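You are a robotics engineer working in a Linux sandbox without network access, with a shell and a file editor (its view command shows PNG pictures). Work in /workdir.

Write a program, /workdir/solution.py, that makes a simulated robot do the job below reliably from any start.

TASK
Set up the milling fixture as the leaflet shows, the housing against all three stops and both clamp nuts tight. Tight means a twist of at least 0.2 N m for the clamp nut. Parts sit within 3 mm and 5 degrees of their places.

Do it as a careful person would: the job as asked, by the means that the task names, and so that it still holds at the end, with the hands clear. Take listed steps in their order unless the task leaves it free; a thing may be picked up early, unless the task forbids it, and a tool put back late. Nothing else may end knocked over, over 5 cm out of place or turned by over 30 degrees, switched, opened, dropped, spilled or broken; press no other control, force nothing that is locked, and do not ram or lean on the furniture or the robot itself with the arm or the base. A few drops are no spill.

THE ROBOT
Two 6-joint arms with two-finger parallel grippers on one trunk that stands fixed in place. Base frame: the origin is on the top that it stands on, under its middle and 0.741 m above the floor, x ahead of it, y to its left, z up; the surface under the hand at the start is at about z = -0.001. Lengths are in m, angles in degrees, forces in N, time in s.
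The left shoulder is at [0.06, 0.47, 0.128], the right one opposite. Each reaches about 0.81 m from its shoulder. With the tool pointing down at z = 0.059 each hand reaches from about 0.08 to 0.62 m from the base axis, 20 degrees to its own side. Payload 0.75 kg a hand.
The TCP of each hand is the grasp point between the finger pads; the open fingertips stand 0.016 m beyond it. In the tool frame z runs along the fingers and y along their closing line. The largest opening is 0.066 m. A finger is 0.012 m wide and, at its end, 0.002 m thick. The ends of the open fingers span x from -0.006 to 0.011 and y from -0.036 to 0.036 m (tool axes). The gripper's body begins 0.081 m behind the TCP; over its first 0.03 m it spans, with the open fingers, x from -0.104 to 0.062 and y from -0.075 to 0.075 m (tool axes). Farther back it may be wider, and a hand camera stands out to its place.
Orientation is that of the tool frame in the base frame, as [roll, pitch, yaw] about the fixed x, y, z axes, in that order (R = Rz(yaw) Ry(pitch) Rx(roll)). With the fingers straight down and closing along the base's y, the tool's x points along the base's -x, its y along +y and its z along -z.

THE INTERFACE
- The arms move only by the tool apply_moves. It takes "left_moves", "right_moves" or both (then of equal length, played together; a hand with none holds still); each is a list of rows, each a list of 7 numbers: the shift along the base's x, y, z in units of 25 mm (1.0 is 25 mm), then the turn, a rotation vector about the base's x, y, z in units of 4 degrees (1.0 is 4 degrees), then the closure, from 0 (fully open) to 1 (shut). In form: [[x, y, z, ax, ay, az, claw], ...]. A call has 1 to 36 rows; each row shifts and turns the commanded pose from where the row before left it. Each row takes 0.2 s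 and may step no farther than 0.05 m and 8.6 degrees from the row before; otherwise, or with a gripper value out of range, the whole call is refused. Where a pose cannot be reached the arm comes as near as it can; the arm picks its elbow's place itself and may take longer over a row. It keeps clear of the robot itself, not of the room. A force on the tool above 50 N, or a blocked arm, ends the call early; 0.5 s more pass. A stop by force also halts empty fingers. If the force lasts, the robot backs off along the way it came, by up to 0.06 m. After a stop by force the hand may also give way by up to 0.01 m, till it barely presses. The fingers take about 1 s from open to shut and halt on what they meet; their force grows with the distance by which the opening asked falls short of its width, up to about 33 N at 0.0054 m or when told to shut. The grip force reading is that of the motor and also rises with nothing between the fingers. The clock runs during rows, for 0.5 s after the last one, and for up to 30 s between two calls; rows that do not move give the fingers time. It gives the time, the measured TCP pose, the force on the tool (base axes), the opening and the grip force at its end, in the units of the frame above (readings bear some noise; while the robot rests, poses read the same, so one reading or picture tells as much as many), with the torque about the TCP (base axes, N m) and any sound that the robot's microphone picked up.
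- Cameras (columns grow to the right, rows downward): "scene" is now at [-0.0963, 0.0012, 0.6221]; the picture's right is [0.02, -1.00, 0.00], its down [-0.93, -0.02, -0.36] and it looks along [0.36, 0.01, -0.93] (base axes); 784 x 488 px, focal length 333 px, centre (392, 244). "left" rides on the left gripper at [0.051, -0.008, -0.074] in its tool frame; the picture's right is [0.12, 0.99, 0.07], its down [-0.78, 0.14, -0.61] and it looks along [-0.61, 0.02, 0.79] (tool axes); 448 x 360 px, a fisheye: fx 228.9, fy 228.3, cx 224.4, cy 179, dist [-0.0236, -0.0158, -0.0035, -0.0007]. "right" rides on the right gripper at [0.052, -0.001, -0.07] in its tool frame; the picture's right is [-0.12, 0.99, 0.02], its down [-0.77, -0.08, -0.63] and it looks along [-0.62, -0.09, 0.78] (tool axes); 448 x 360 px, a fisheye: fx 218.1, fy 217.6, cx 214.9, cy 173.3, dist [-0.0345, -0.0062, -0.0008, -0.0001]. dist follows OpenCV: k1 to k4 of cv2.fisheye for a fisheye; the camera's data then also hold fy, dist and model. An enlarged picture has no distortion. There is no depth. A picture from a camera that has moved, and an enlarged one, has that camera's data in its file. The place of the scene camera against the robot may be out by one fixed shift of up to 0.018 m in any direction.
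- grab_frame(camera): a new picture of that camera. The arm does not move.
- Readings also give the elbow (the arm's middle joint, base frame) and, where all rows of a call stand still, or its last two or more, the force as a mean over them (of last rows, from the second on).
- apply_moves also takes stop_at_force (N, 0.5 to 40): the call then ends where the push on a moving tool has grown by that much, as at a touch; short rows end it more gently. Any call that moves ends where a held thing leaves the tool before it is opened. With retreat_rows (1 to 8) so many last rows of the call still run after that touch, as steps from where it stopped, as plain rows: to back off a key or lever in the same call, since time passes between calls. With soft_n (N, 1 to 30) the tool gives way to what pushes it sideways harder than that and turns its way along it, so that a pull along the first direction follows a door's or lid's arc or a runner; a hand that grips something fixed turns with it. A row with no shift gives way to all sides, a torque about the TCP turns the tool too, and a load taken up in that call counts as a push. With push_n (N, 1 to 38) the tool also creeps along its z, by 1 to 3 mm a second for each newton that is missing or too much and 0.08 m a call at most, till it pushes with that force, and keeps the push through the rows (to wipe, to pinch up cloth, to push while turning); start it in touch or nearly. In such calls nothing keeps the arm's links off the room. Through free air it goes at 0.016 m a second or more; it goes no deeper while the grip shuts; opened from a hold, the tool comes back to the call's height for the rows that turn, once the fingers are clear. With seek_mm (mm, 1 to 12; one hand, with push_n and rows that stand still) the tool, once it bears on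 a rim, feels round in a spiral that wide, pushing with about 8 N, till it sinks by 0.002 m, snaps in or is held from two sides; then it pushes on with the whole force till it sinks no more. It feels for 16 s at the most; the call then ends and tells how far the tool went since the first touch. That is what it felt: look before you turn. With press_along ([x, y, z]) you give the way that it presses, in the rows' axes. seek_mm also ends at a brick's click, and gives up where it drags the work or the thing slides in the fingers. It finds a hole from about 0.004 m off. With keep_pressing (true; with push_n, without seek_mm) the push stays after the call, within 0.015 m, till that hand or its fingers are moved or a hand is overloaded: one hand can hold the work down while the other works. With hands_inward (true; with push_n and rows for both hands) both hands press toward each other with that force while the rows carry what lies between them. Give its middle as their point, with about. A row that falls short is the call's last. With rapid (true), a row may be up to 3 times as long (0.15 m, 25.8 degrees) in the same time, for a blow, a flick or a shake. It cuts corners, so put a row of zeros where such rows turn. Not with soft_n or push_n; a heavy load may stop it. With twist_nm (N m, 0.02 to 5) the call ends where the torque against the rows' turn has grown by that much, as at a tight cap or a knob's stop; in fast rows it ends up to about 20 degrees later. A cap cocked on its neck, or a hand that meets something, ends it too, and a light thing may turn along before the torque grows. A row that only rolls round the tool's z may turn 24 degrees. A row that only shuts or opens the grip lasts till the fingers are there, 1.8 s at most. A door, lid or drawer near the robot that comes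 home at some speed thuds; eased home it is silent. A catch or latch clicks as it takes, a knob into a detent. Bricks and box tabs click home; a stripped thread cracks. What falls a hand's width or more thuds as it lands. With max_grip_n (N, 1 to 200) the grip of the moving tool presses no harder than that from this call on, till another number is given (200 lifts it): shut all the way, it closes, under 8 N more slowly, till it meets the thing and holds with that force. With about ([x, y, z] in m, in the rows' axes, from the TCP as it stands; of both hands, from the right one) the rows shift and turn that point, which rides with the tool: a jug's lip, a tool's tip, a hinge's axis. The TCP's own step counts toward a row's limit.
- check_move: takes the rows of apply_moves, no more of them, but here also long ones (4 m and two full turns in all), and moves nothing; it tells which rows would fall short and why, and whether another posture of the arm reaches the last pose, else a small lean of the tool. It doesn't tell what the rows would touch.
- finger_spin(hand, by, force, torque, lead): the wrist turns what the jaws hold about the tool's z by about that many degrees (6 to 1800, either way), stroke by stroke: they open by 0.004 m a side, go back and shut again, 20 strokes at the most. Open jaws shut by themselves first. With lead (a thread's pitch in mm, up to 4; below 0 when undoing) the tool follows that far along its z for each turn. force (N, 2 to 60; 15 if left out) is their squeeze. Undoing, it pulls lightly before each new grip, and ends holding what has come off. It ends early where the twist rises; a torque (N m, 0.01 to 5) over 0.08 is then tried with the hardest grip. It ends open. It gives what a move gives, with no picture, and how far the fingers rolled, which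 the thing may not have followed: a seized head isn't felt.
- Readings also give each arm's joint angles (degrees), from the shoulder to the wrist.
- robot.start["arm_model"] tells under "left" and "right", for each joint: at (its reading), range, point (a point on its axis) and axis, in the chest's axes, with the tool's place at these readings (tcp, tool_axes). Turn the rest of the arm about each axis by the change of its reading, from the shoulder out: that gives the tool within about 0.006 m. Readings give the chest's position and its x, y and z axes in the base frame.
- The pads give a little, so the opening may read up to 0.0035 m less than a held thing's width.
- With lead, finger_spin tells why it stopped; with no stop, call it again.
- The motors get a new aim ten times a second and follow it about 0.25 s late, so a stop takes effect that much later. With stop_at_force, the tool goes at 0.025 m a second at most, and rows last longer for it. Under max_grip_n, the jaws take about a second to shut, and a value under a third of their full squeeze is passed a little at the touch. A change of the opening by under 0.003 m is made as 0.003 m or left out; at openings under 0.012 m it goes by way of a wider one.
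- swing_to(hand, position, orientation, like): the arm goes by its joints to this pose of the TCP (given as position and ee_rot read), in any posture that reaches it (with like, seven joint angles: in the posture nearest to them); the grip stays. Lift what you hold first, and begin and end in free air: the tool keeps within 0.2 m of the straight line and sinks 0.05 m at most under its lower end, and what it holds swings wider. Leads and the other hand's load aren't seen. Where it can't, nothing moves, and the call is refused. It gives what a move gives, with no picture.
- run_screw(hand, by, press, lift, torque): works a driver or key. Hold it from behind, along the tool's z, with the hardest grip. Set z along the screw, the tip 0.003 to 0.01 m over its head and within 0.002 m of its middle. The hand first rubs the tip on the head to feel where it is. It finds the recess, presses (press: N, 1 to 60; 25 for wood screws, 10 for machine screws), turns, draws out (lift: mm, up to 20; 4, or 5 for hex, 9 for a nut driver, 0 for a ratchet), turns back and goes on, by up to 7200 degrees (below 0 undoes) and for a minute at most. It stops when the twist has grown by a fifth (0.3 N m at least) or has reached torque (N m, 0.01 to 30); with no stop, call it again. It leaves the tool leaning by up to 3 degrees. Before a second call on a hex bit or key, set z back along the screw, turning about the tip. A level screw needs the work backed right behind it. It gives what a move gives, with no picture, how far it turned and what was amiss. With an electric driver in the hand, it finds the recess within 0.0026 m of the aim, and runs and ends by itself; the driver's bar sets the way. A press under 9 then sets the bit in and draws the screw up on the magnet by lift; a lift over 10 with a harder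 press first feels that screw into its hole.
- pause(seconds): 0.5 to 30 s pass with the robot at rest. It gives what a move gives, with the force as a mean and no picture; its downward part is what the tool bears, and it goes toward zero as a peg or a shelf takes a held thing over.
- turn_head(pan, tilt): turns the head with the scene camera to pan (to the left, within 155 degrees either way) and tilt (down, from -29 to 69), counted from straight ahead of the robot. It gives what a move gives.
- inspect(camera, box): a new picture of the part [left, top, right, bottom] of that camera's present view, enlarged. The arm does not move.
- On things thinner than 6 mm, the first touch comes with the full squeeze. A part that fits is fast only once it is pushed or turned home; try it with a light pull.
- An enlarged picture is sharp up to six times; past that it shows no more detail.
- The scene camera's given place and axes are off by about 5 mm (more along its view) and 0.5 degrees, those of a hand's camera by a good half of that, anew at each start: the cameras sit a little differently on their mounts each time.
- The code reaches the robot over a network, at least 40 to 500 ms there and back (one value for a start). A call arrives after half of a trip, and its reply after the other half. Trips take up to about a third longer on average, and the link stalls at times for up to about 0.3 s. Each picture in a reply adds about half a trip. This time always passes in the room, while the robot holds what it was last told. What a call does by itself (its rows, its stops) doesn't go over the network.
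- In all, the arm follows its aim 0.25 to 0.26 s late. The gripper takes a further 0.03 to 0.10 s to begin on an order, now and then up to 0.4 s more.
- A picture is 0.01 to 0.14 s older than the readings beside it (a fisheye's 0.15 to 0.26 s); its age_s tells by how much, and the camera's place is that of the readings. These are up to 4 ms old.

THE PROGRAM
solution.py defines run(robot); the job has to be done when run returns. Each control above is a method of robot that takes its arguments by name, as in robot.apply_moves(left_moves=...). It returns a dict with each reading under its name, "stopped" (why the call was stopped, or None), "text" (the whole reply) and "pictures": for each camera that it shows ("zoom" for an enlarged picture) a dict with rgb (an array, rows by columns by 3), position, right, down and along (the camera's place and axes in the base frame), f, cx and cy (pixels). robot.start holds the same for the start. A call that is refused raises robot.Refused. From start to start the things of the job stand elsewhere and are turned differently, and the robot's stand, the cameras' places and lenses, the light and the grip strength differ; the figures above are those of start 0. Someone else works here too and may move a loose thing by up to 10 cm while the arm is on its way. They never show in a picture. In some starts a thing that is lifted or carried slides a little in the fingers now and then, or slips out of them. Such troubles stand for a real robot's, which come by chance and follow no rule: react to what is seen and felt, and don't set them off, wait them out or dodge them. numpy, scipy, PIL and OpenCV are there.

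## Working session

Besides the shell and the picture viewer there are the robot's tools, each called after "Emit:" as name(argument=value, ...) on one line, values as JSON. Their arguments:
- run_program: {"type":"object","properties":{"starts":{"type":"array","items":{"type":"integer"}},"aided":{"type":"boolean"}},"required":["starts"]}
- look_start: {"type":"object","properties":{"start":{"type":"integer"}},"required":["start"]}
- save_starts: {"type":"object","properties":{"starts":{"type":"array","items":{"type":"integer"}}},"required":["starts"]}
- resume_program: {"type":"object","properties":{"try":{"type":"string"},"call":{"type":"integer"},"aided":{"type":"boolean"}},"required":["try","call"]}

Start 0 reads:
t: 0.0
left_position: [0.3345, 0.1114, 0.2109]
left_ee_rot: [178.9, -0.8, 179.7]
left_ft_force: [0.2, 0.7, 0.3]
left_torque: [0.02, 0.01, -0.02]
left_grip_width: 0.0659
left_finger_force: 0.1
left_joint angles: [52.5, 19.7, 0.0, 66.4, 0.0, 95.3, 52.2]
left_elbow: [0.1559, 0.3452, 0.3899]
right_position: [0.3572, -0.2156, 0.2124]
right_ee_rot: [-179.3, -0.9, -179.8]
right_ft_force: [-0.8, -1.4, -0.3]
right_torque: [-0.04, 0.0, 0.0]
right_grip_width: 0.0659
right_finger_force: 0.1
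right_joint angles: [40.5, 7.0, 0.0, 84.3, 0.1, 90.0, 40.3]
right_elbow: [0.1329, -0.4079, 0.419]
chest position: [0.0001, -0.0002, 0.128]
chest axes: [[1.0, -0.0002, 0.0], [0.0002, 1.0, 0.0], [0.0, 0.0, 1.0]]
head pan, tilt: [1.1, 68.8]
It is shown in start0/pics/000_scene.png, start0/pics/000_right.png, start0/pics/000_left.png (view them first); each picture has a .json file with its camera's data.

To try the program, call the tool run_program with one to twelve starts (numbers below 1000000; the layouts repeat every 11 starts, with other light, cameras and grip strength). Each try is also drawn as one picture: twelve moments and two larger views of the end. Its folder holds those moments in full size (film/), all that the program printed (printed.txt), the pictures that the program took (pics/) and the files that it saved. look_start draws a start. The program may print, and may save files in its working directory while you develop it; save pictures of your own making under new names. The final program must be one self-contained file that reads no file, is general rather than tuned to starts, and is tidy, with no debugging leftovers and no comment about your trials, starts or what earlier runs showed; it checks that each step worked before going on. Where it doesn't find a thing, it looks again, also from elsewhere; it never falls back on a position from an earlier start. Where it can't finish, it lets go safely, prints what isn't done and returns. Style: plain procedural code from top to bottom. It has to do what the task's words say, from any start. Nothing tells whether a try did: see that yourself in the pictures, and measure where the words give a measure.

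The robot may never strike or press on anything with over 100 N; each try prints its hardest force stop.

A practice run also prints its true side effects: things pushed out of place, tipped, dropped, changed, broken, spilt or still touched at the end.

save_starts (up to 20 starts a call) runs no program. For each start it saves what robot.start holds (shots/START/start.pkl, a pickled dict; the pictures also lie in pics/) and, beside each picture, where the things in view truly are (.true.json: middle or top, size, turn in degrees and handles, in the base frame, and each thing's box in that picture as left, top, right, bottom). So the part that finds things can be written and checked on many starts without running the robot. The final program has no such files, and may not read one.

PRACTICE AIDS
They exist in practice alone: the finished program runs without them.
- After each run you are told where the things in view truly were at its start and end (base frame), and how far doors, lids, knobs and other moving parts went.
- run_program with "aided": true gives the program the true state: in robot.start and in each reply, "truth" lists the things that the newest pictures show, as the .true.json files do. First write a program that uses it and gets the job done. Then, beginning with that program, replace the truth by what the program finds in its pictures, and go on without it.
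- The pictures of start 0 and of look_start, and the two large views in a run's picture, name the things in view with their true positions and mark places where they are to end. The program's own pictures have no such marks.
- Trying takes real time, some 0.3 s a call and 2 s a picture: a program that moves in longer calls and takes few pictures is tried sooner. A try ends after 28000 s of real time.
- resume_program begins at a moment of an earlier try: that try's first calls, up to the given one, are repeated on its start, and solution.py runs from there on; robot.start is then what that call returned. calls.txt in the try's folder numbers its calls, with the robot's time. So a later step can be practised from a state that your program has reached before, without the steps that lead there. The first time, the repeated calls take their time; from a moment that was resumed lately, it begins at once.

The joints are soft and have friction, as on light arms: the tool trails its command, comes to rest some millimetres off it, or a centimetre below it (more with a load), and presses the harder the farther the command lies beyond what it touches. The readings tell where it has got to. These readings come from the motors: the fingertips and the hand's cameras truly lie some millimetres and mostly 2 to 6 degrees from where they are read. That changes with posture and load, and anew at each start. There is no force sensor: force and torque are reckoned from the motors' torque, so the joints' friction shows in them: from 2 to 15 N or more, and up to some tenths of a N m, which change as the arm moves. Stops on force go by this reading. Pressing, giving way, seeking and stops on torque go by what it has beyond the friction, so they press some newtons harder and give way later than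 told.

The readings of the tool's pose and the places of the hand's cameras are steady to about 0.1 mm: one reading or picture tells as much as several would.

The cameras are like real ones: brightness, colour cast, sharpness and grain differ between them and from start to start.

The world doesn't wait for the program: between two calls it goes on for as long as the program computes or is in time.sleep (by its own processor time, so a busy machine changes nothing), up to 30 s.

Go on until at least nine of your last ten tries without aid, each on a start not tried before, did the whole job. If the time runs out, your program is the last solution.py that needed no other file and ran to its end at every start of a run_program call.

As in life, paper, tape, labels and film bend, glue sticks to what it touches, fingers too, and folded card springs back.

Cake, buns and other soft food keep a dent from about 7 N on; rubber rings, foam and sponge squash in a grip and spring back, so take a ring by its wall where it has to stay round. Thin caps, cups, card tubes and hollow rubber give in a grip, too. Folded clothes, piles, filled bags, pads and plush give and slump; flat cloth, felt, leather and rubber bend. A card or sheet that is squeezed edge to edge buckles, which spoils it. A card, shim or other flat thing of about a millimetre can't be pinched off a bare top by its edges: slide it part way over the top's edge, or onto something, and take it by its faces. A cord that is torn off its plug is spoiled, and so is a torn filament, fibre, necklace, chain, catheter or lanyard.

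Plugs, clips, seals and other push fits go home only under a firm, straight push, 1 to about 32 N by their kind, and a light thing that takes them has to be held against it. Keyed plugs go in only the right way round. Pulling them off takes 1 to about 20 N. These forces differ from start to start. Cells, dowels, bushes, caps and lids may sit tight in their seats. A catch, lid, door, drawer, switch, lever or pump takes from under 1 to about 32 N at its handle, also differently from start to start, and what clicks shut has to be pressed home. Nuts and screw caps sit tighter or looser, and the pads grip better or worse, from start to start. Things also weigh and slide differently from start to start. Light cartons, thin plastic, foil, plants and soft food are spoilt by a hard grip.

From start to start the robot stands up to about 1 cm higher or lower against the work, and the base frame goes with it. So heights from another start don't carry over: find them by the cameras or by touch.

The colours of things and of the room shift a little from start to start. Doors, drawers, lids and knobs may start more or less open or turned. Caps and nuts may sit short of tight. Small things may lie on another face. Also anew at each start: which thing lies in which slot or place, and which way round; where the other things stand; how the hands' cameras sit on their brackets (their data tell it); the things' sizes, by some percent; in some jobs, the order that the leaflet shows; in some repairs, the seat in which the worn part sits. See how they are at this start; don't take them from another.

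```bash
cd /workdir && ls -laR . | head -50 && cat start0/pics/*.json
```

```text
.:
total 16
drwxr-xr-x  4 agent agent 4096 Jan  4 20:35 .
drwxr-xr-x 22 root  root  4096 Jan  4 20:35 ..
drwxr-xr-x  2 agent agent 4096 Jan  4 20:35 pics
drwxr-xr-x  3 agent agent 4096 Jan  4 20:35 start0

./pics:
total 8
drwxr-xr-x 2 agent agent 4096 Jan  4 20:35 .
drwxr-xr-x 4 agent agent 4096 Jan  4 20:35 ..

./start0:
total 12
drwxr-xr-x 3 agent agent 4096 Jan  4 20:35 .
drwxr-xr-x 4 agent agent 4096 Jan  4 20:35 ..
drwxr-xr-x 2 agent agent 4096 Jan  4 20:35 pics

./start0/pics:
total 1084
drwxr-xr-x 2 agent agent   4096 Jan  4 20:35 .
drwxr-xr-x 3 agent agent   4096 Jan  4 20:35 ..
-rw-r--r-- 1 agent agent    276 Jan  1  1970 000_left.json
-rw-r--r-- 1 agent agent 241988 Jan  1  1970 000_left.png
-rw-r--r-- 1 agent agent    279 Jan  1  1970 000_right.json
-rw-r--r-- 1 agent agent 222478 Jan  1  1970 000_right.png
-rw-r--r-- 1 agent agent    197 Jan  1  1970 000_scene.json
-rw-r--r-- 1 agent agent 615241 Jan  1  1970 000_scene.png
{"position": [0.2842, 0.1028, 0.286], "right": [-0.114, 0.9923, -0.0491], "down": [0.7885, 0.1205, 0.6031], "along": [0.6044, 0.0301, -0.7962], "f": 228.9, "cx": 224.4, "cy": 179.0, "fy": 228.3, "dist": [-0.0236, -0.0158, -0.0035, -0.0007], "model": "fisheye", "age_s": 0.177}{"position": [0.3059, -0.216, 0.2845], "right": [0.1129, 0.9931, -0.0326], "down": [0.7814, -0.0684, 0.6202], "along": [0.6137, -0.0955, -0.7838], "f": 218.1, "cx": 214.9, "cy": 173.3, "fy": 217.6, "dist": [-0.0345, -0.0062, -0.0008, -0.0001], "model": "fisheye", "age_s": 0.208}{"position": [-0.0963, 0.0012, 0.6221], "right": [0.0192, -0.9998, 0.0], "down": [-0.9319, -0.0179, -0.3624], "along": [0.3623, 0.007, -0.932], "f": 333.1, "cx": 392.0, "cy": 244.0, "age_s": 0.019}
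```

View /workdir/start0/pics/000_scene.png

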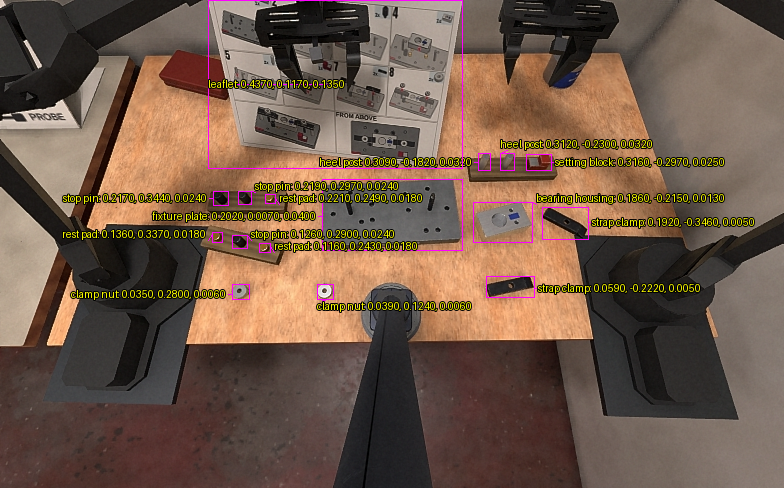

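View /workdir/start0/pics/000_right.png

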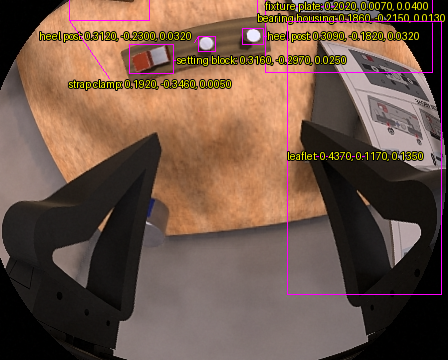

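View /workdir/start0/pics/000_left.png

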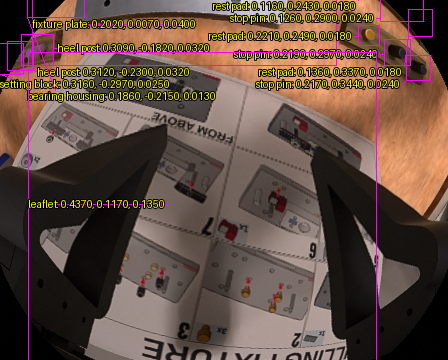

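Emit:
save_starts(starts=[0,1,2,3,4,5,6,7,8,9,10,11,12,13,14,15,16,17,18,19])

```text
shots/0: start.pkl, pics/000_scene.true.json, pics/000_right.true.json, pics/000_left.true.json
shots/1: start.pkl, pics/000_scene.true.json, pics/000_right.true.json, pics/000_left.true.json
shots/2: start.pkl, pics/000_scene.true.json, pics/000_right.true.json, pics/000_left.true.json
shots/3: start.pkl, pics/000_scene.true.json, pics/000_right.true.json, pics/000_left.true.json
shots/4: start.pkl, pics/000_scene.true.json, pics/000_right.true.json, pics/000_left.true.json
shots/5: start.pkl, pics/000_scene.true.json, pics/000_right.true.json, pics/000_left.true.json
shots/6: start.pkl, pics/000_scene.true.json, pics/000_right.true.json, pics/000_left.true.json
shots/7: start.pkl, pics/000_scene.true.json, pics/000_right.true.json, pics/000_left.true.json
shots/8: start.pkl, pics/000_scene.true.json, pics/000_right.true.json, pics/000_left.true.json
shots/9: start.pkl, pics/000_scene.true.json, pics/000_right.true.json, pics/000_left.true.json
shots/10: start.pkl, pics/000_scene.true.json, pics/000_right.true.json, pics/000_left.true.json
shots/11: start.pkl, pics/000_scene.true.json, pics/000_right.true.json, pics/000_left.true.json
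shots/12: start.pkl, pics/000_scene.true.json, pics/000_right.true.json, pics/000_left.true.json
shots/13: start.pkl, pics/000_scene.true.json, pics/000_right.true.json, pics/000_left.true.json
shots/14: start.pkl, pics/000_scene.true.json, pics/000_right.true.json, pics/000_left.true.json
shots/15: start.pkl, pics/000_scene.true.json, pics/000_right.true.json, pics/000_left.true.json
shots/16: start.pkl, pics/000_scene.true.json, pics/000_right.true.json, pics/000_left.true.json
shots/17: start.pkl, pics/000_scene.true.json, pics/000_right.true.json, pics/000_left.true.json
shots/18: start.pkl, pics/000_scene.true.json, pics/000_right.true.json, pics/000_left.true.json
shots/19: start.pkl, pics/000_scene.true.json, pics/000_right.true.json, pics/000_left.true.json
```

```bash
cd /workdir && nproc && free -g && python3 -c "import cv2, numpy, scipy, PIL, sys; print(sys.version, cv2.__version__, numpy.__version__, scipy.__version__, PIL.__version__)"; pip list 2>/dev/null
```

```text
2
               total        used        free      shared  buff/cache   available
Mem:               3           0           3           0           0           3
Swap:              0           0           0
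3.13.15 (main, Aug  5 2026, 12:25:43) [GCC 15.3.0] 4.12.0 2.3.5 1.16.1 12.3.0
```

```bash
cd /workdir && ls shots/0 shots/0/pics && python3 -c "
import json,pickle
d=json.load(open('shots/0/pics/000_scene.true.json'))
print(type(d))
for t in (d if isinstance(d,list) else d.items()): print(t)
s=pickle.load(open('shots/0/start.pkl','rb'))
for k,v in s.items():
    if k!='pictures': print(k, ':', v)
print({k:{a:(b if a!='rgb' else b.shape) for a,b in v.items()} for k,v in s['pictures'].items()})
"
```

```text
shots/0:
pics
start.pkl

shots/0/pics:
000_left.json
000_left.png
000_left.true.json
000_right.json
000_right.png
000_right.true.json
000_scene.json
000_scene.png
000_scene.true.json
<class 'dict'>
('time_s', 0.0)
('things', [{'name': 'fixture plate', 'centre': [0.202, 0.007, 0.04], 'size': [0.269, 0.134, 0.082], 'yaw': -85.0, 'tilt': 0, 'foot_top_z': [-0.001, 0.081], 'box': [322, 179, 462, 250]}, {'name': 'rest pad', 'centre': [0.136, 0.337, 0.018], 'size': [0.015, 0.015, 0.024], 'yaw': 147.0, 'tilt': 0, 'foot_top_z': [0.006, 0.03], 'box': [212, 232, 222, 242]}, {'name': 'rest pad', 'centre': [0.221, 0.249, 0.018], 'size': [0.015, 0.015, 0.024], 'yaw': -45.0, 'tilt': 0, 'foot_top_z': [0.006, 0.03], 'box': [265, 194, 275, 203]}, {'name': 'rest pad', 'centre': [0.116, 0.243, 0.018], 'size': [0.015, 0.015, 0.024], 'yaw': 106.0, 'tilt': 0, 'foot_top_z': [0.006, 0.03], 'box': [259, 243, 270, 252]}, {'name': 'stop pin', 'centre': [0.217, 0.344, 0.024], 'size': [0.018, 0.018, 0.037], 'yaw': -6.0, 'tilt': 0, 'foot_top_z': [0.006, 0.043], 'box': [213, 191, 228, 205]}, {'name': 'stop pin', 'centre': [0.219, 0.297, 0.024], 'size': [0.018, 0.018, 0.037], 'yaw': -167.0, 'tilt': 0, 'foot_top_z': [0.006, 0.043], 'box': [238, 191, 251, 204]}, {'name': 'stop pin', 'centre': [0.126,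 0.29, 0.024], 'size': [0.018, 0.018, 0.037], 'yaw': 90.0, 'tilt': 0, 'foot_top_z': [0.006, 0.043], 'box': [232, 235, 247, 248]}, {'name': 'heel post', 'centre': [0.309, -0.182, 0.032], 'size': [0.015, 0.015, 0.053], 'yaw': 157.0, 'tilt': 0, 'foot_top_z': [0.006, 0.059], 'box': [478, 153, 490, 170]}, {'name': 'heel post', 'centre': [0.312, -0.23, 0.032], 'size': [0.015, 0.015, 0.053], 'yaw': 26.0, 'tilt': 0, 'foot_top_z': [0.006, 0.059], 'box': [500, 153, 514, 170]}, {'name': 'setting block', 'centre': [0.316, -0.297, 0.025], 'size': [0.038, 0.021, 0.039], 'yaw': 93.0, 'tilt': 0, 'foot_top_z': [0.006, 0.045], 'box': [526, 154, 551, 170]}, {'name': 'bearing housing', 'centre': [0.186, -0.215, 0.013], 'size': [0.096, 0.054, 0.029], 'yaw': -73.0, 'tilt': 0, 'foot_top_z': [-0.001, 0.028], 'box': [473, 202, 532, 242]}, {'name': 'strap clamp', 'centre': [0.059, -0.222, 0.005], 'size': [0.087, 0.023, 0.012], 'yaw': -77.0, 'tilt': 0, 'foot_top_z': [-0.001, 0.011], 'box': [486, 276, 534, 297]}, {'name': 'strap clamp', 'centre': [0.192, -0.346, 0.005], 'size': [0.087, 0.023, 0.012], 'yaw': -121.0, 'tilt': 0, 'foot_top_z': [-0.001, 0.011], 'box': [542, 207, 588, 239]}, {'name': 'clamp nut', 'centre': [0.035, 0.28, 0.006], 'size': [0.027, 0.027, 0.014], 'yaw': -123.0, 'tilt': 0, 'foot_top_z': [-0.001, 0.013], 'box': [232, 284, 249, 299]}, {'name': 'clamp nut', 'centre': [0.039, 0.124, 0.006], 'size': [0.027, 0.027, 0.014], 'yaw': -87.0, 'tilt': 0, 'foot_top_z': [-0.001, 0.013], 'box': [317, 284, 333, 299]}, {'name': 'leaflet', 'centre': [0.437, 0.117, 0.135], 'size': [0.43, 0.197, 0.272], 'yaw': -96.0, 'tilt': 0, 'foot_top_z': [-0.001, 0.271], 'box': [208, 0, 462, 168]}])
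stopped : None
text : t: 0.0
left_position: [0.3345, 0.1114, 0.2109]
left_ee_rot: [178.9, -0.8, 179.7]
left_ft_force: [0.2, 0.7, 0.3]
left_torque: [0.02, 0.01, -0.02]
left_grip_width: 0.0659
left_finger_force: 0.1
left_joint angles: [52.5, 19.7, 0.0, 66.4, 0.0, 95.3, 52.2]
left_elbow: [0.1559, 0.3452, 0.3899]
right_position: [0.3572, -0.2156, 0.2124]
right_ee_rot: [-179.3, -0.9, -179.8]
right_ft_force: [-0.8, -1.4, -0.3]
right_torque: [-0.04, 0.0, 0.0]
right_grip_width: 0.0659
right_finger_force: 0.1
right_joint angles: [40.5, 7.0, 0.0, 84.3, 0.1, 90.0, 40.3]
right_elbow: [0.1329, -0.4079, 0.419]
chest position: [0.0001, -0.0002, 0.128]
chest axes: [[1.0, -0.0002, 0.0], [0.0002, 1.0, 0.0], [0.0, 0.0, 1.0]]
head pan, tilt: [1.1, 68.8]
t : 0.0
left_position : [0.3345, 0.1114, 0.2109]
left_ee_rot : [178.9, -0.8, 179.7]
left_ft_force : [0.2, 0.7, 0.3]
left_torque : [0.02, 0.01, -0.02]
left_grip_width : 0.0659
left_finger_force : 0.1
left_joint angles : [52.5, 19.7, 0.0, 66.4, 0.0, 95.3, 52.2]
left_elbow : [0.1559, 0.3452, 0.3899]
right_position : [0.3572, -0.2156, 0.2124]
right_ee_rot : [-179.3, -0.9, -179.8]
right_ft_force : [-0.8, -1.4, -0.3]
right_torque : [-0.04, 0.0, 0.0]
right_grip_width : 0.0659
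right_finger_force : 0.1
right_joint angles : [40.5, 7.0, 0.0, 84.3, 0.1, 90.0, 40.3]
right_elbow : [0.1329, -0.4079, 0.419]
chest position : [0.0001, -0.0002, 0.128]
chest axes : [[1.0, -0.0002, 0.0], [0.0002, 1.0, 0.0], [0.0, 0.0, 1.0]]
head pan, tilt : [1.1, 68.8]
arm_model : {'left': {'at': [52.55, 19.68, 0.0, 66.44, 0.02, 95.28, 52.18], 'range': [[-175.0, 175.0], [-104.0, 70.0], [0.0, 0.0], [2.0, 178.0], [-175.0, 175.0], [-105.0, 126.0], [-175.0, 175.0]], 'point': [[0.06, 0.47, -0.048], [0.06, 0.47, 0.0], [0.06, 0.47, 0.0], [0.1555, 0.3453, 0.2625], [0.2769, 0.1869, 0.276], [0.3376, 0.1077, 0.2828], [0.336, 0.1097, 0.1781]], 'axis': [[0.0, 0.0, -1.0], [0.7938, 0.6081, 0.0], [0.0, 0.0, 0.0], [0.7938, 0.6081, 0.0], [-0.6067, 0.792, -0.0677], [0.7939, 0.6081, -0.0004], [0.0152, -0.0191, 0.9997]], 'slides': [False, False, False, False, False, False, False], 'tcp': [0.3346, 0.1115, 0.0831], 'tool_axes': [[-0.9999, 0.0055, 0.0145], [0.0058, 0.9998, 0.0191], [-0.0144, 0.0191, -0.9997]]}, 'right': {'at': [40.54, 6.98, 0.0, 84.26, 0.07, 89.96, 40.3], 'range': [[-175.0, 175.0], [-104.0, 70.0], [0.0, 0.0], [2.0, 178.0], [-175.0, 175.0], [-105.0, 126.0], [-175.0, 175.0]], 'point': [[0.06, -0.47, -0.048], [0.06, -0.47, 0.0], [0.06, -0.47, 0.0], [0.1326, -0.4079, 0.2906], [0.2846, -0.2779, 0.2862], [0.3605, -0.2129, 0.2841], [0.3588, -0.2143, 0.1793]], 'axis': [[0.0, 0.0, 1.0], [-0.65, 0.7599, 0.0], [0.0, 0.0, 0.0], [-0.65, 0.7599, 0.0], [0.7597, 0.6499, -0.0217], [-0.65, 0.7599, 0.0012], [-0.0167, -0.0128, -0.9998]], 'slides': [False, False, False, False, False, False, False], 'tcp': [0.3573, -0.2155, 0.0844], 'tool_axes': [[-0.9999, -0.0034, 0.016], [-0.0036, 0.9999, -0.0127], [-0.0159, -0.0128, -0.9998]]}}
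{'scene': {'position': array([-0.0963,  0.0012,  0.6221]), 'right': array([ 0.0192, -0.9998,  0.    ]), 'down': array([-0.9319, -0.0179, -0.3624]), 'along': array([ 0.3623,  0.007 , -0.932 ]), 'f': 333.1, 'cx': 392.0, 'cy': 244.0, 'age_s': 0.019, 'rgb': (488, 784, 3)}, 'right': {'position': array([ 0.3059, -0.216 ,  0.2845]), 'right': array([ 0.1129,  0.9931, -0.0326]), 'down': array([ 0.7814, -0.0684,  0.6202]), 'along': array([ 0.6137, -0.0955, -0.7838]), 'f': 218.1, 'cx': 214.9, 'cy': 173.3, 'fy': 217.6, 'dist': array([-0.0345, -0.0062, -0.0008, -0.0001]), 'model': 'fisheye', 'age_s': 0.208, 'rgb': (360, 448, 3)}, 'left': {'position': array([0.2842, 0.1028, 0.286 ]), 'right': array([-0.114 ,  0.9923, -0.0491]), 'down': array([0.7885, 0.1205, 0.6031]), 'along': array([ 0.6044,  0.0301, -0.7962]), 'f': 228.9, 'cx': 224.4, 'cy': 179.0, 'fy': 228.3, 'dist': array([-0.0236, -0.0158, -0.0035, -0.0007]), 'model': 'fisheye', 'age_s': 0.177, 'rgb': (360, 448, 3)}}
```

```bash
cd /workdir && mkdir -p v && python3 -c "
import cv2,numpy as np
ims=[cv2.imread(f'shots/{i}/pics/000_scene.png')[:400] for i in range(12)]
for k in range(2):
  cv2.imwrite(f'v/all{k}.png',np.vstack([np.hstack(ims[k*6+i*2:k*6+i*2+2]) for i in range(3)]))
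"
```

```text
(no output)
```

View /workdir/v/all0.png

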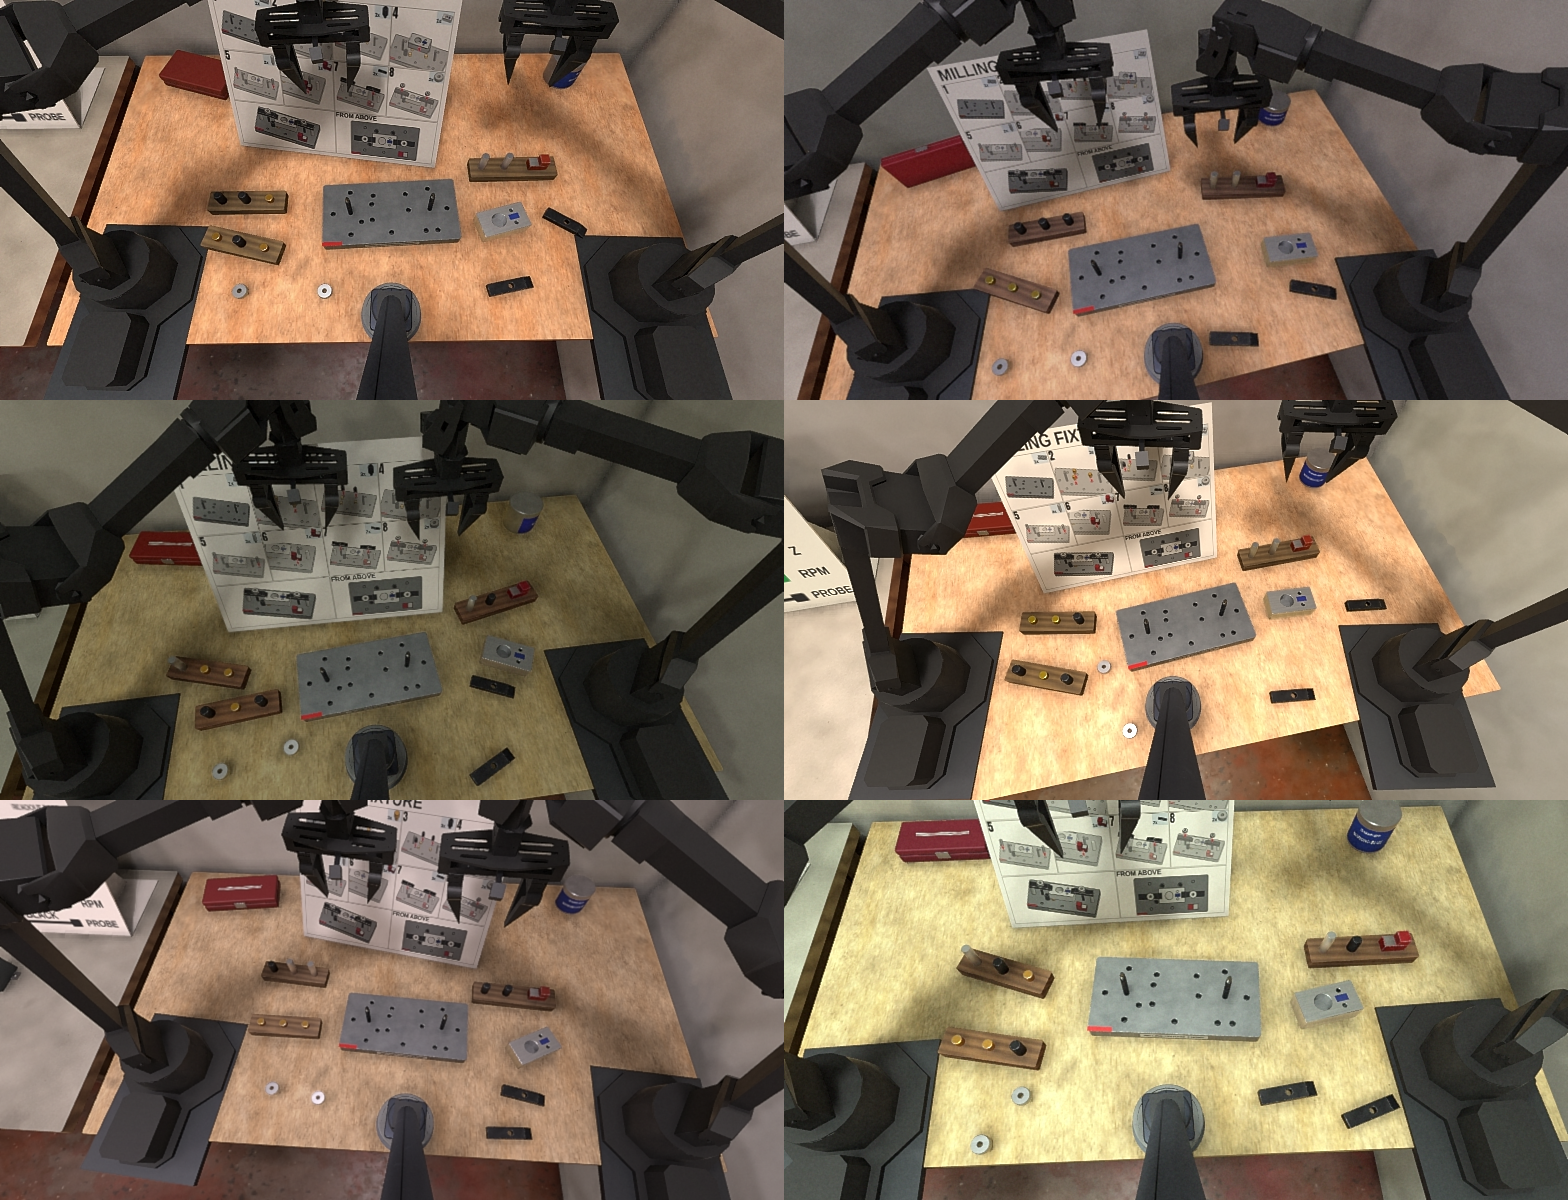

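View /workdir/v/all1.png

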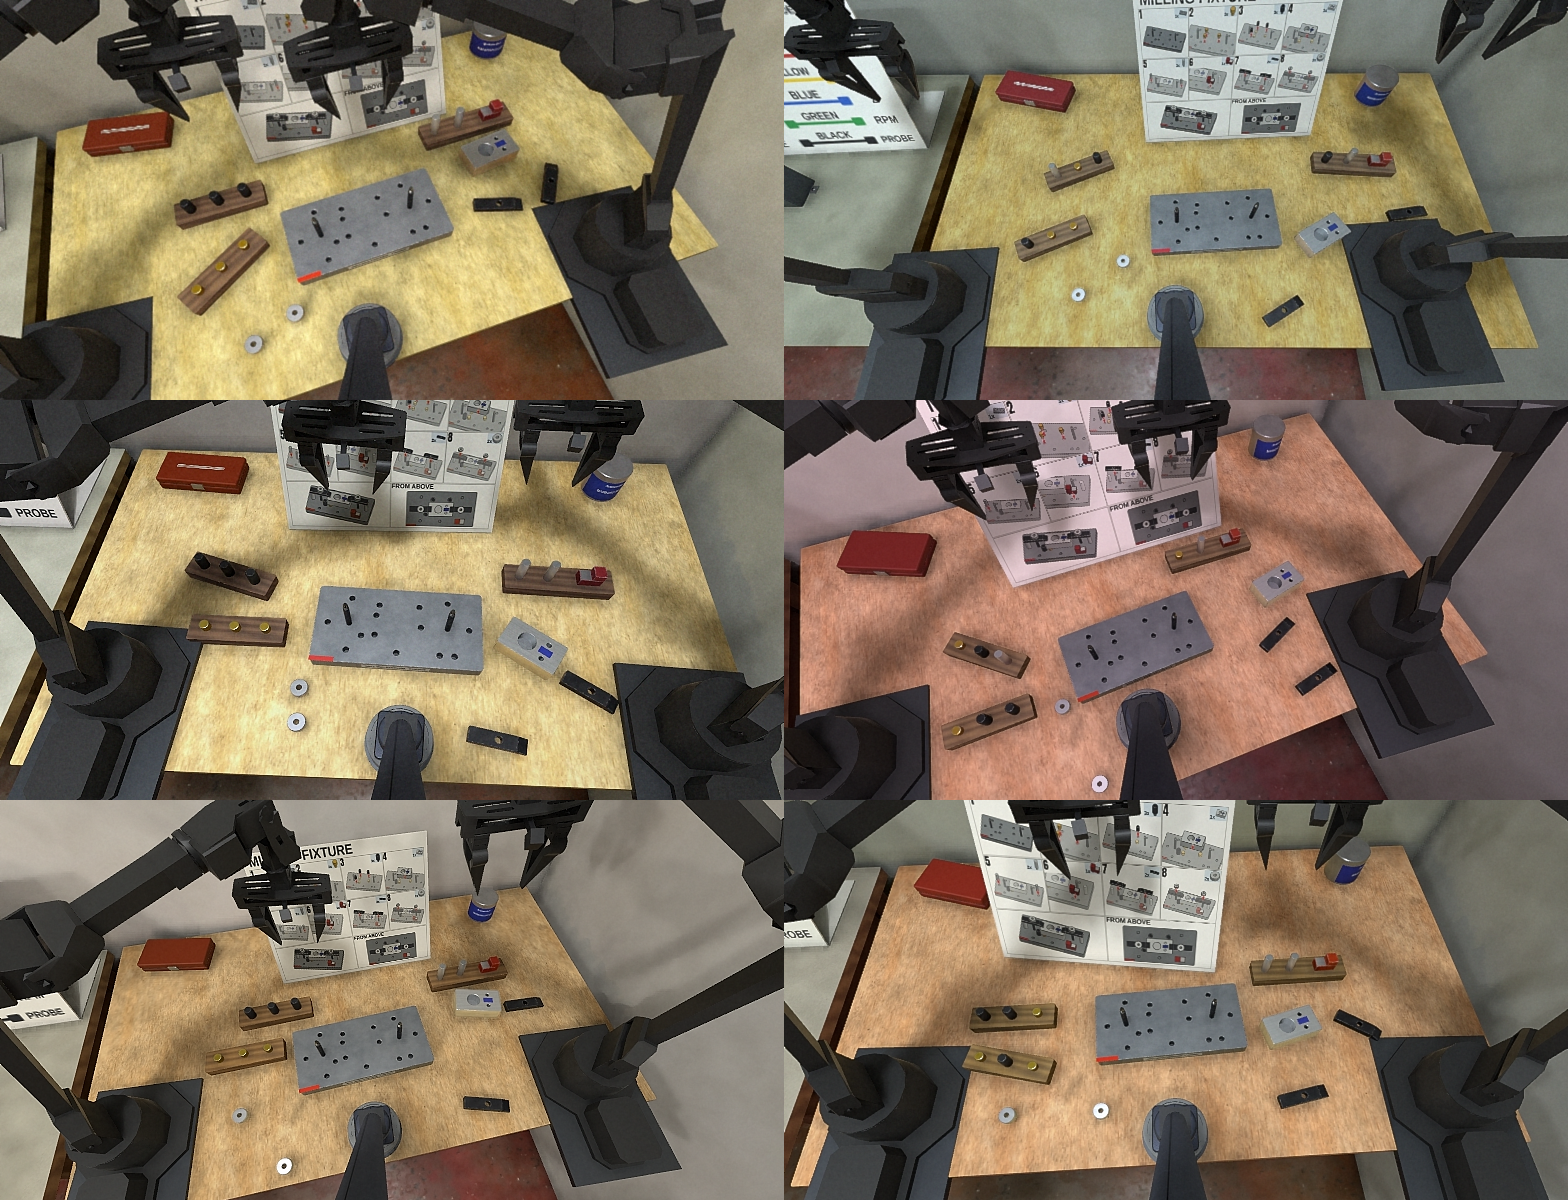

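```bash
cd /workdir && cat > solution.py <<'EOF'
import numpy as np, cv2
def run(robot):
    r = robot.turn_head(pan=-8, tilt=45)
    print(r['text']); print(r['pictures'].keys())
    p = r['pictures']['scene']
    def proj(P):
        d=np.array(P)-p['position']; z=d@p['along']
        return p['cx']+p['f']*(d@p['right'])/z, p['cy']+p['f']*(d@p['down'])/z
    for t in r['truth']: print(t)
    b=[t for t in r['truth'] if t['name']=='leaflet'][0]['box']
    print(b)
    if isinstance(b,dict): b=b['scene']
    r=robot.inspect(camera='scene', box=b)
    print(r['text'], {k:(v if k!='rgb' else v.shape) for k,v in r['pictures']['zoom'].items()})
    w=b[2]-b[0]; h=b[3]-b[1]
    for j in range(3):
        for i in range(3):
            robot.inspect(camera='scene', box=[int(b[0]+i*w/4),int(b[1]+j*h/4),int(b[0]+(i+2)*w/4),int(b[1]+(j+2)*h/4)])
EOF
```

```text
(no output)
```

Emit:
run_program(starts=[7], aided=true)

```text
start 7: the program crashed; ended at 1 s after 1 calls; force stops 0; side effects: none; picture: runs/002_start7/film.png
truly, at the start (base frame, m): fixture plate middle [0.193, -0.095, 0.035], turned -90.0 degrees; rest pad middle [0.342, 0.198, 0.013], turned -14.0 degrees; rest pad middle [0.178, 0.245, 0.013], turned 45.0 degrees; rest pad middle [0.195, 0.2, 0.013], turned 0.0 degrees; stop pin middle [0.359, 0.153, 0.02], turned -19.0 degrees; stop pin middle [0.323, -0.364, 0.02], turned 107.0 degrees; stop pin middle [0.161, 0.29, 0.02], turned 120.0 degrees; heel post middle [0.325, 0.243, 0.028], turned -64.0 degrees; heel post middle [0.317, -0.411, 0.028], turned 65.0 degrees; setting block middle [0.308, -0.478, 0.021], turned 82.0 degrees; bearing housing middle [0.143, -0.316, 0.009], turned -63.0 degrees; strap clamp middle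 [-0.005, -0.21, 0.0], turned -63.0 degrees; strap clamp middle [0.185, -0.518, 0.0], turned -85.0 degrees; clamp nut middle [0.052, 0.187, 0.002], turned -54.0 degrees; clamp nut middle [0.116, 0.099, 0.002], turned -62.0 degrees; heel block middle [0.315, -0.431, 0.004], turned -98.0 degrees
truly, at the end (base frame, m): fixture plate middle [0.193, -0.095, 0.035], turned -90.0 degrees; rest pad middle [0.342, 0.198, 0.013], turned -14.0 degrees; rest pad middle [0.178, 0.245, 0.013], turned 45.0 degrees; rest pad middle [0.195, 0.2, 0.013], turned 0.0 degrees; stop pin middle [0.359, 0.153, 0.02], turned -19.0 degrees; stop pin middle [0.323, -0.364, 0.02], turned 107.0 degrees; stop pin middle [0.161, 0.29, 0.02], turned 120.0 degrees; heel post middle [0.325, 0.243, 0.028], turned -64.0 degrees; heel post middle [0.317, -0.411, 0.028], turned 65.0 degrees; setting block middle [0.308, -0.478, 0.021], turned 82.0 degrees; bearing housing middle [0.143, -0.316, 0.009], turned -63.0 degrees; strap clamp middle [-0.005, -0.21, 0.0], turned -63.0 degrees; strap clamp middle [0.185, -0.518, 0.0], turned -85.0 degrees; clamp nut middle [0.052, 0.187, 0.002], turned -54.0 degrees; clamp nut middle [0.116, 0.099, 0.002], turned -62.0 degrees; heel block middle [0.315, -0.431, 0.004], turned -98.0 degrees
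t: 1.4
left_position: [0.3936, 0.4696, 0.2015]
left_ee_rot: [179.9, -1.3, 179.8]
left_ft_force: [-1.3, -0.3, -0.6]
left_torque: [0.0, -0.07, -0.02]
left_grip_width: 0.0659
left_finger_force: 0.1
left_joint angles: [0.1, -3.8, 0.0, 99.5, -0.1, 85.6, -0.1]
left_elbow: [0.1001, 0.4701, 0.4311]
right_position: [0.2947, -0.4317, 0.3027]
right_ee_rot: [-179.6, -1.0, 179.9]
right_ft_force: [0.3, 0.0, 0.3]
right_torque: [0.02, 0.01, 0.02]
right_grip_width: 0.0659
right_finger_force: 0.0
right_joint angles: [9.5, -20.6, 0.0, 96.6, -0.2, 105.1, 9.5]
right_elbow: [0.011, -0.478, 0.43]
chest position: [0.0001, -0.0001, 0.1281]
chest axes: [[1.0, 0.0, 0.0], [0.0, 1.0, 0.0], [0.0, 0.0, 1.0]]
head pan, tilt: [-8.0, 44.9]
dict_keys([])
Traceback (most recent call last):
  File "solution.py", line 5, in run
    p = r['pictures']['scene']
        ~~~~~~~~~~~~~^^^^^^^^^
KeyError: 'scene'
```

```bash
cd /workdir && sed -i "s/    print(r\['text'\]); print(r\['pictures'\].keys())/    r = robot.grab_frame(camera='scene'); print(r['text'])/" solution.py
```

```text
(no output)
```

Emit:
run_program(starts=[7], aided=true)

```text
start 7: the program crashed; ended at 1 s after 2 calls; force stops 0; side effects: none; picture: runs/003_start7/film.png
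truly, at the start (base frame, m): fixture plate middle [0.193, -0.095, 0.035], turned -90.0 degrees; rest pad middle [0.342, 0.198, 0.013], turned -14.0 degrees; rest pad middle [0.178, 0.245, 0.013], turned 45.0 degrees; rest pad middle [0.195, 0.2, 0.013], turned 0.0 degrees; stop pin middle [0.359, 0.153, 0.02], turned -19.0 degrees; stop pin middle [0.323, -0.364, 0.02], turned 107.0 degrees; stop pin middle [0.161, 0.29, 0.02], turned 120.0 degrees; heel post middle [0.325, 0.243, 0.028], turned -64.0 degrees; heel post middle [0.317, -0.411, 0.028], turned 65.0 degrees; setting block middle [0.308, -0.478, 0.021], turned 82.0 degrees; bearing housing middle [0.143, -0.316, 0.009], turned -63.0 degrees; strap clamp middle [-0.005, -0.21, 0.0], turned -63.0 degrees; strap clamp middle [0.185, -0.518, 0.0], turned -85.0 degrees; clamp nut middle [0.052, 0.187, 0.002], turned -54.0 degrees; clamp nut middle [0.116, 0.099, 0.002], turned -62.0 degrees; heel block middle [0.315, -0.431, 0.004], turned -98.0 degrees
truly, at the end (base frame, m): fixture plate middle [0.193, -0.095, 0.035], turned -90.0 degrees; rest pad middle [0.342, 0.198, 0.013], turned -14.0 degrees; rest pad middle [0.178, 0.245, 0.013], turned 45.0 degrees; rest pad middle [0.195, 0.2, 0.013], turned 0.0 degrees; stop pin middle [0.359, 0.153, 0.02], turned -19.0 degrees; stop pin middle [0.323, -0.364, 0.02], turned 107.0 degrees; stop pin middle [0.161, 0.29, 0.02], turned 120.0 degrees; heel post middle [0.325, 0.243, 0.028], turned -64.0 degrees; heel post middle [0.317, -0.411, 0.028], turned 65.0 degrees; setting block middle [0.308, -0.478, 0.021], turned 82.0 degrees; bearing housing middle [0.143, -0.316, 0.009], turned -63.0 degrees; strap clamp middle [-0.005, -0.21, 0.0], turned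 -63.0 degrees; strap clamp middle [0.185, -0.518, 0.0], turned -85.0 degrees; clamp nut middle [0.052, 0.187, 0.002], turned -54.0 degrees; clamp nut middle [0.116, 0.099, 0.002], turned -62.0 degrees; heel block middle [0.315, -0.431, 0.004], turned -98.0 degrees
 0.015, 0.024], 'yaw': -14.0, 'tilt': 0, 'foot_top_z': [0.001, 0.025]}
{'name': 'rest pad', 'centre': [0.178, 0.245, 0.013], 'size': [0.015, 0.015, 0.024], 'yaw': 45.0, 'tilt': 0, 'foot_top_z': [0.001, 0.025]}
{'name': 'rest pad', 'centre': [0.195, 0.2, 0.013], 'size': [0.015, 0.015, 0.024], 'yaw': 0.0, 'tilt': 0, 'foot_top_z': [0.001, 0.025]}
{'name': 'stop pin', 'centre': [0.359, 0.153, 0.02], 'size': [0.018, 0.018, 0.037], 'yaw': -19.0, 'tilt': 0, 'foot_top_z': [0.001, 0.039]}
{'name': 'stop pin', 'centre': [0.323, -0.364, 0.02], 'size': [0.018, 0.018, 0.037], 'yaw': 107.0, 'tilt': 0, 'foot_top_z': [0.001, 0.039]}
{'name': 'stop pin', 'centre': [0.161, 0.29, 0.02], 'size': [0.018, 0.018, 0.037], 'yaw': 120.0, 'tilt': 0, 'foot_top_z': [0.001, 0.039]}
{'name': 'heel post', 'centre': [0.325, 0.243, 0.028], 'size': [0.015, 0.015, 0.053], 'yaw': -64.0, 'tilt': 0, 'foot_top_z': [0.001, 0.054]}
{'name': 'heel post', 'centre': [0.317, -0.411, 0.028], 'size': [0.015, 0.015, 0.053], 'yaw': 65.0, 'tilt': 0, 'foot_top_z': [0.001, 0.054]}
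{'name': 'setting block', 'centre': [0.308, -0.478, 0.021], 'size': [0.038, 0.021, 0.039], 'yaw': 82.0, 'tilt': 0, 'foot_top_z': [0.001, 0.041]}
{'name': 'bearing housing', 'centre': [0.143, -0.316, 0.009], 'size': [0.096, 0.054, 0.029], 'yaw': -63.0, 'tilt': 0, 'foot_top_z': [-0.005, 0.023]}
{'name': 'strap clamp', 'centre': [-0.005, -0.21, 0.0], 'size': [0.087, 0.023, 0.012], 'yaw': -63.0, 'tilt': 0, 'foot_top_z': [-0.005, 0.006]}
{'name': 'strap clamp', 'centre': [0.185, -0.518, 0.0], 'size': [0.087, 0.023, 0.012], 'yaw': -85.0, 'tilt': 0, 'foot_top_z': [-0.005, 0.006]}
{'name': 'clamp nut', 'centre': [0.052, 0.187, 0.002], 'size': [0.027, 0.027, 0.014], 'yaw': -54.0, 'tilt': 0, 'foot_top_z': [-0.005, 0.009]}
{'name': 'clamp nut', 'centre': [0.116, 0.099, 0.002], 'size': [0.027, 0.027, 0.014], 'yaw': -62.0, 'tilt': 0, 'foot_top_z': [-0.005, 0.009]}
{'name': 'heel block', 'centre': [0.315, -0.431, 0.004], 'size': [0.182, 0.048, 0.019], 'yaw': -98.0, 'tilt': 0, 'foot_top_z': [-0.005, 0.014]}
Traceback (most recent call last):
  File "solution.py", line 10, in run
    b=[t for t in r['truth'] if t['name']=='leaflet'][0]['box']
      ~~~~~~~~~~~~~~~~~~~~~~~~~~~~~~~~~~~~~~~~~~~~~~~^^^
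IndexError: list index out of range
```

```bash
cd /workdir; ls -R runs/003_start7 | head -40; cat runs/003_start7/calls.txt; head -40 runs/003_start7/printed.txt
```

```text
runs/003_start7:
calls.txt
film
film.png
pics
printed.txt
solution.py

runs/003_start7/film:
00_0s.png
01_0s.png
02_0s.png
03_1s.png
04_1s.png
05_1s.png
06_1s.png
07_1s.png
08_1s.png
09_1s.png
10_1s.png
11_1s.png

runs/003_start7/pics:
000_left.json
000_left.png
000_right.json
000_right.png
000_scene.json
000_scene.png
002_scene.json
002_scene.png
1 1.3 s turn_head
2 1.4 s grab_frame
taken
{'name': 'fixture plate', 'centre': [0.193, -0.095, 0.035], 'size': [0.269, 0.134, 0.082], 'yaw': -90.0, 'tilt': 0, 'foot_top_z': [-0.005, 0.076]}
{'name': 'rest pad', 'centre': [0.342, 0.198, 0.013], 'size': [0.015, 0.015, 0.024], 'yaw': -14.0, 'tilt': 0, 'foot_top_z': [0.001, 0.025]}
{'name': 'rest pad', 'centre': [0.178, 0.245, 0.013], 'size': [0.015, 0.015, 0.024], 'yaw': 45.0, 'tilt': 0, 'foot_top_z': [0.001, 0.025]}
{'name': 'rest pad', 'centre': [0.195, 0.2, 0.013], 'size': [0.015, 0.015, 0.024], 'yaw': 0.0, 'tilt': 0, 'foot_top_z': [0.001, 0.025]}
{'name': 'stop pin', 'centre': [0.359, 0.153, 0.02], 'size': [0.018, 0.018, 0.037], 'yaw': -19.0, 'tilt': 0, 'foot_top_z': [0.001, 0.039]}
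{'name': 'stop pin', 'centre': [0.323, -0.364, 0.02], 'size': [0.018, 0.018, 0.037], 'yaw': 107.0, 'tilt': 0, 'foot_top_z': [0.001, 0.039]}
{'name': 'stop pin', 'centre': [0.161, 0.29, 0.02], 'size': [0.018, 0.018, 0.037], 'yaw': 120.0, 'tilt': 0, 'foot_top_z': [0.001, 0.039]}
{'name': 'heel post', 'centre': [0.325, 0.243, 0.028], 'size': [0.015, 0.015, 0.053], 'yaw': -64.0, 'tilt': 0, 'foot_top_z': [0.001, 0.054]}
{'name': 'heel post', 'centre': [0.317, -0.411, 0.028], 'size': [0.015, 0.015, 0.053], 'yaw': 65.0, 'tilt': 0, 'foot_top_z': [0.001, 0.054]}
{'name': 'setting block', 'centre': [0.308, -0.478, 0.021], 'size': [0.038, 0.021, 0.039], 'yaw': 82.0, 'tilt': 0, 'foot_top_z': [0.001, 0.041]}
{'name': 'bearing housing', 'centre': [0.143, -0.316, 0.009], 'size': [0.096, 0.054, 0.029], 'yaw': -63.0, 'tilt': 0, 'foot_top_z': [-0.005, 0.023]}
{'name': 'strap clamp', 'centre': [-0.005, -0.21, 0.0], 'size': [0.087, 0.023, 0.012], 'yaw': -63.0, 'tilt': 0, 'foot_top_z': [-0.005, 0.006]}
{'name': 'strap clamp', 'centre': [0.185, -0.518, 0.0], 'size': [0.087, 0.023, 0.012], 'yaw': -85.0, 'tilt': 0, 'foot_top_z': [-0.005, 0.006]}
{'name': 'clamp nut', 'centre': [0.052, 0.187, 0.002], 'size': [0.027, 0.027, 0.014], 'yaw': -54.0, 'tilt': 0, 'foot_top_z': [-0.005, 0.009]}
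{'name': 'clamp nut', 'centre': [0.116, 0.099, 0.002], 'size': [0.027, 0.027, 0.014], 'yaw': -62.0, 'tilt': 0, 'foot_top_z': [-0.005, 0.009]}
{'name': 'heel block', 'centre': [0.315, -0.431, 0.004], 'size': [0.182, 0.048, 0.019], 'yaw': -98.0, 'tilt': 0, 'foot_top_z': [-0.005, 0.014]}
Traceback (most recent call last):
  File "solution.py", line 10, in run
    b=[t for t in r['truth'] if t['name']=='leaflet'][0]['box']
      ~~~~~~~~~~~~~~~~~~~~~~~~~~~~~~~~~~~~~~~~~~~~~~~^^^
IndexError: list index out of range
```

View /workdir/runs/003_start7/pics/002_scene.png

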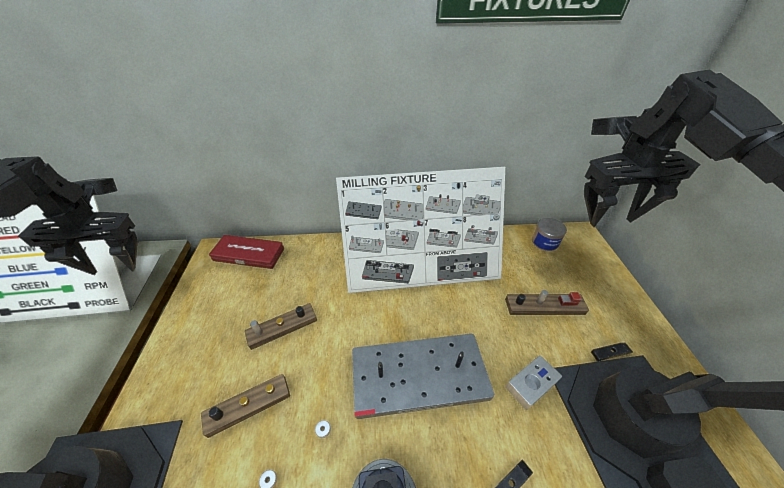

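```bash
cd /workdir && cat > solution.py <<'EOF'
import numpy as np, cv2
def run(robot):
    r = robot.turn_head(pan=-8, tilt=45)
    r=robot.inspect(camera='scene', box=[330,160,510,296])
    print(r['text'], {k:(v if k!='rgb' else v.shape) for k,v in r['pictures']['zoom'].items()})
    for b in ([338,182,426,224],[420,178,508,220],[340,216,428,258],[420,212,508,254],[342,250,428,294],[420,244,506,288],
       [345,330,500,420],[500,340,640,410],[500,280,600,325],[195,370,295,440],[240,300,320,350],[300,410,345,445]):
        r=robot.inspect(camera='scene', box=b)
        print(r['text'], {k:(v if k!='rgb' else v.shape) for k,v in r['pictures']['zoom'].items()})
EOF
```

```text
(no output)
```

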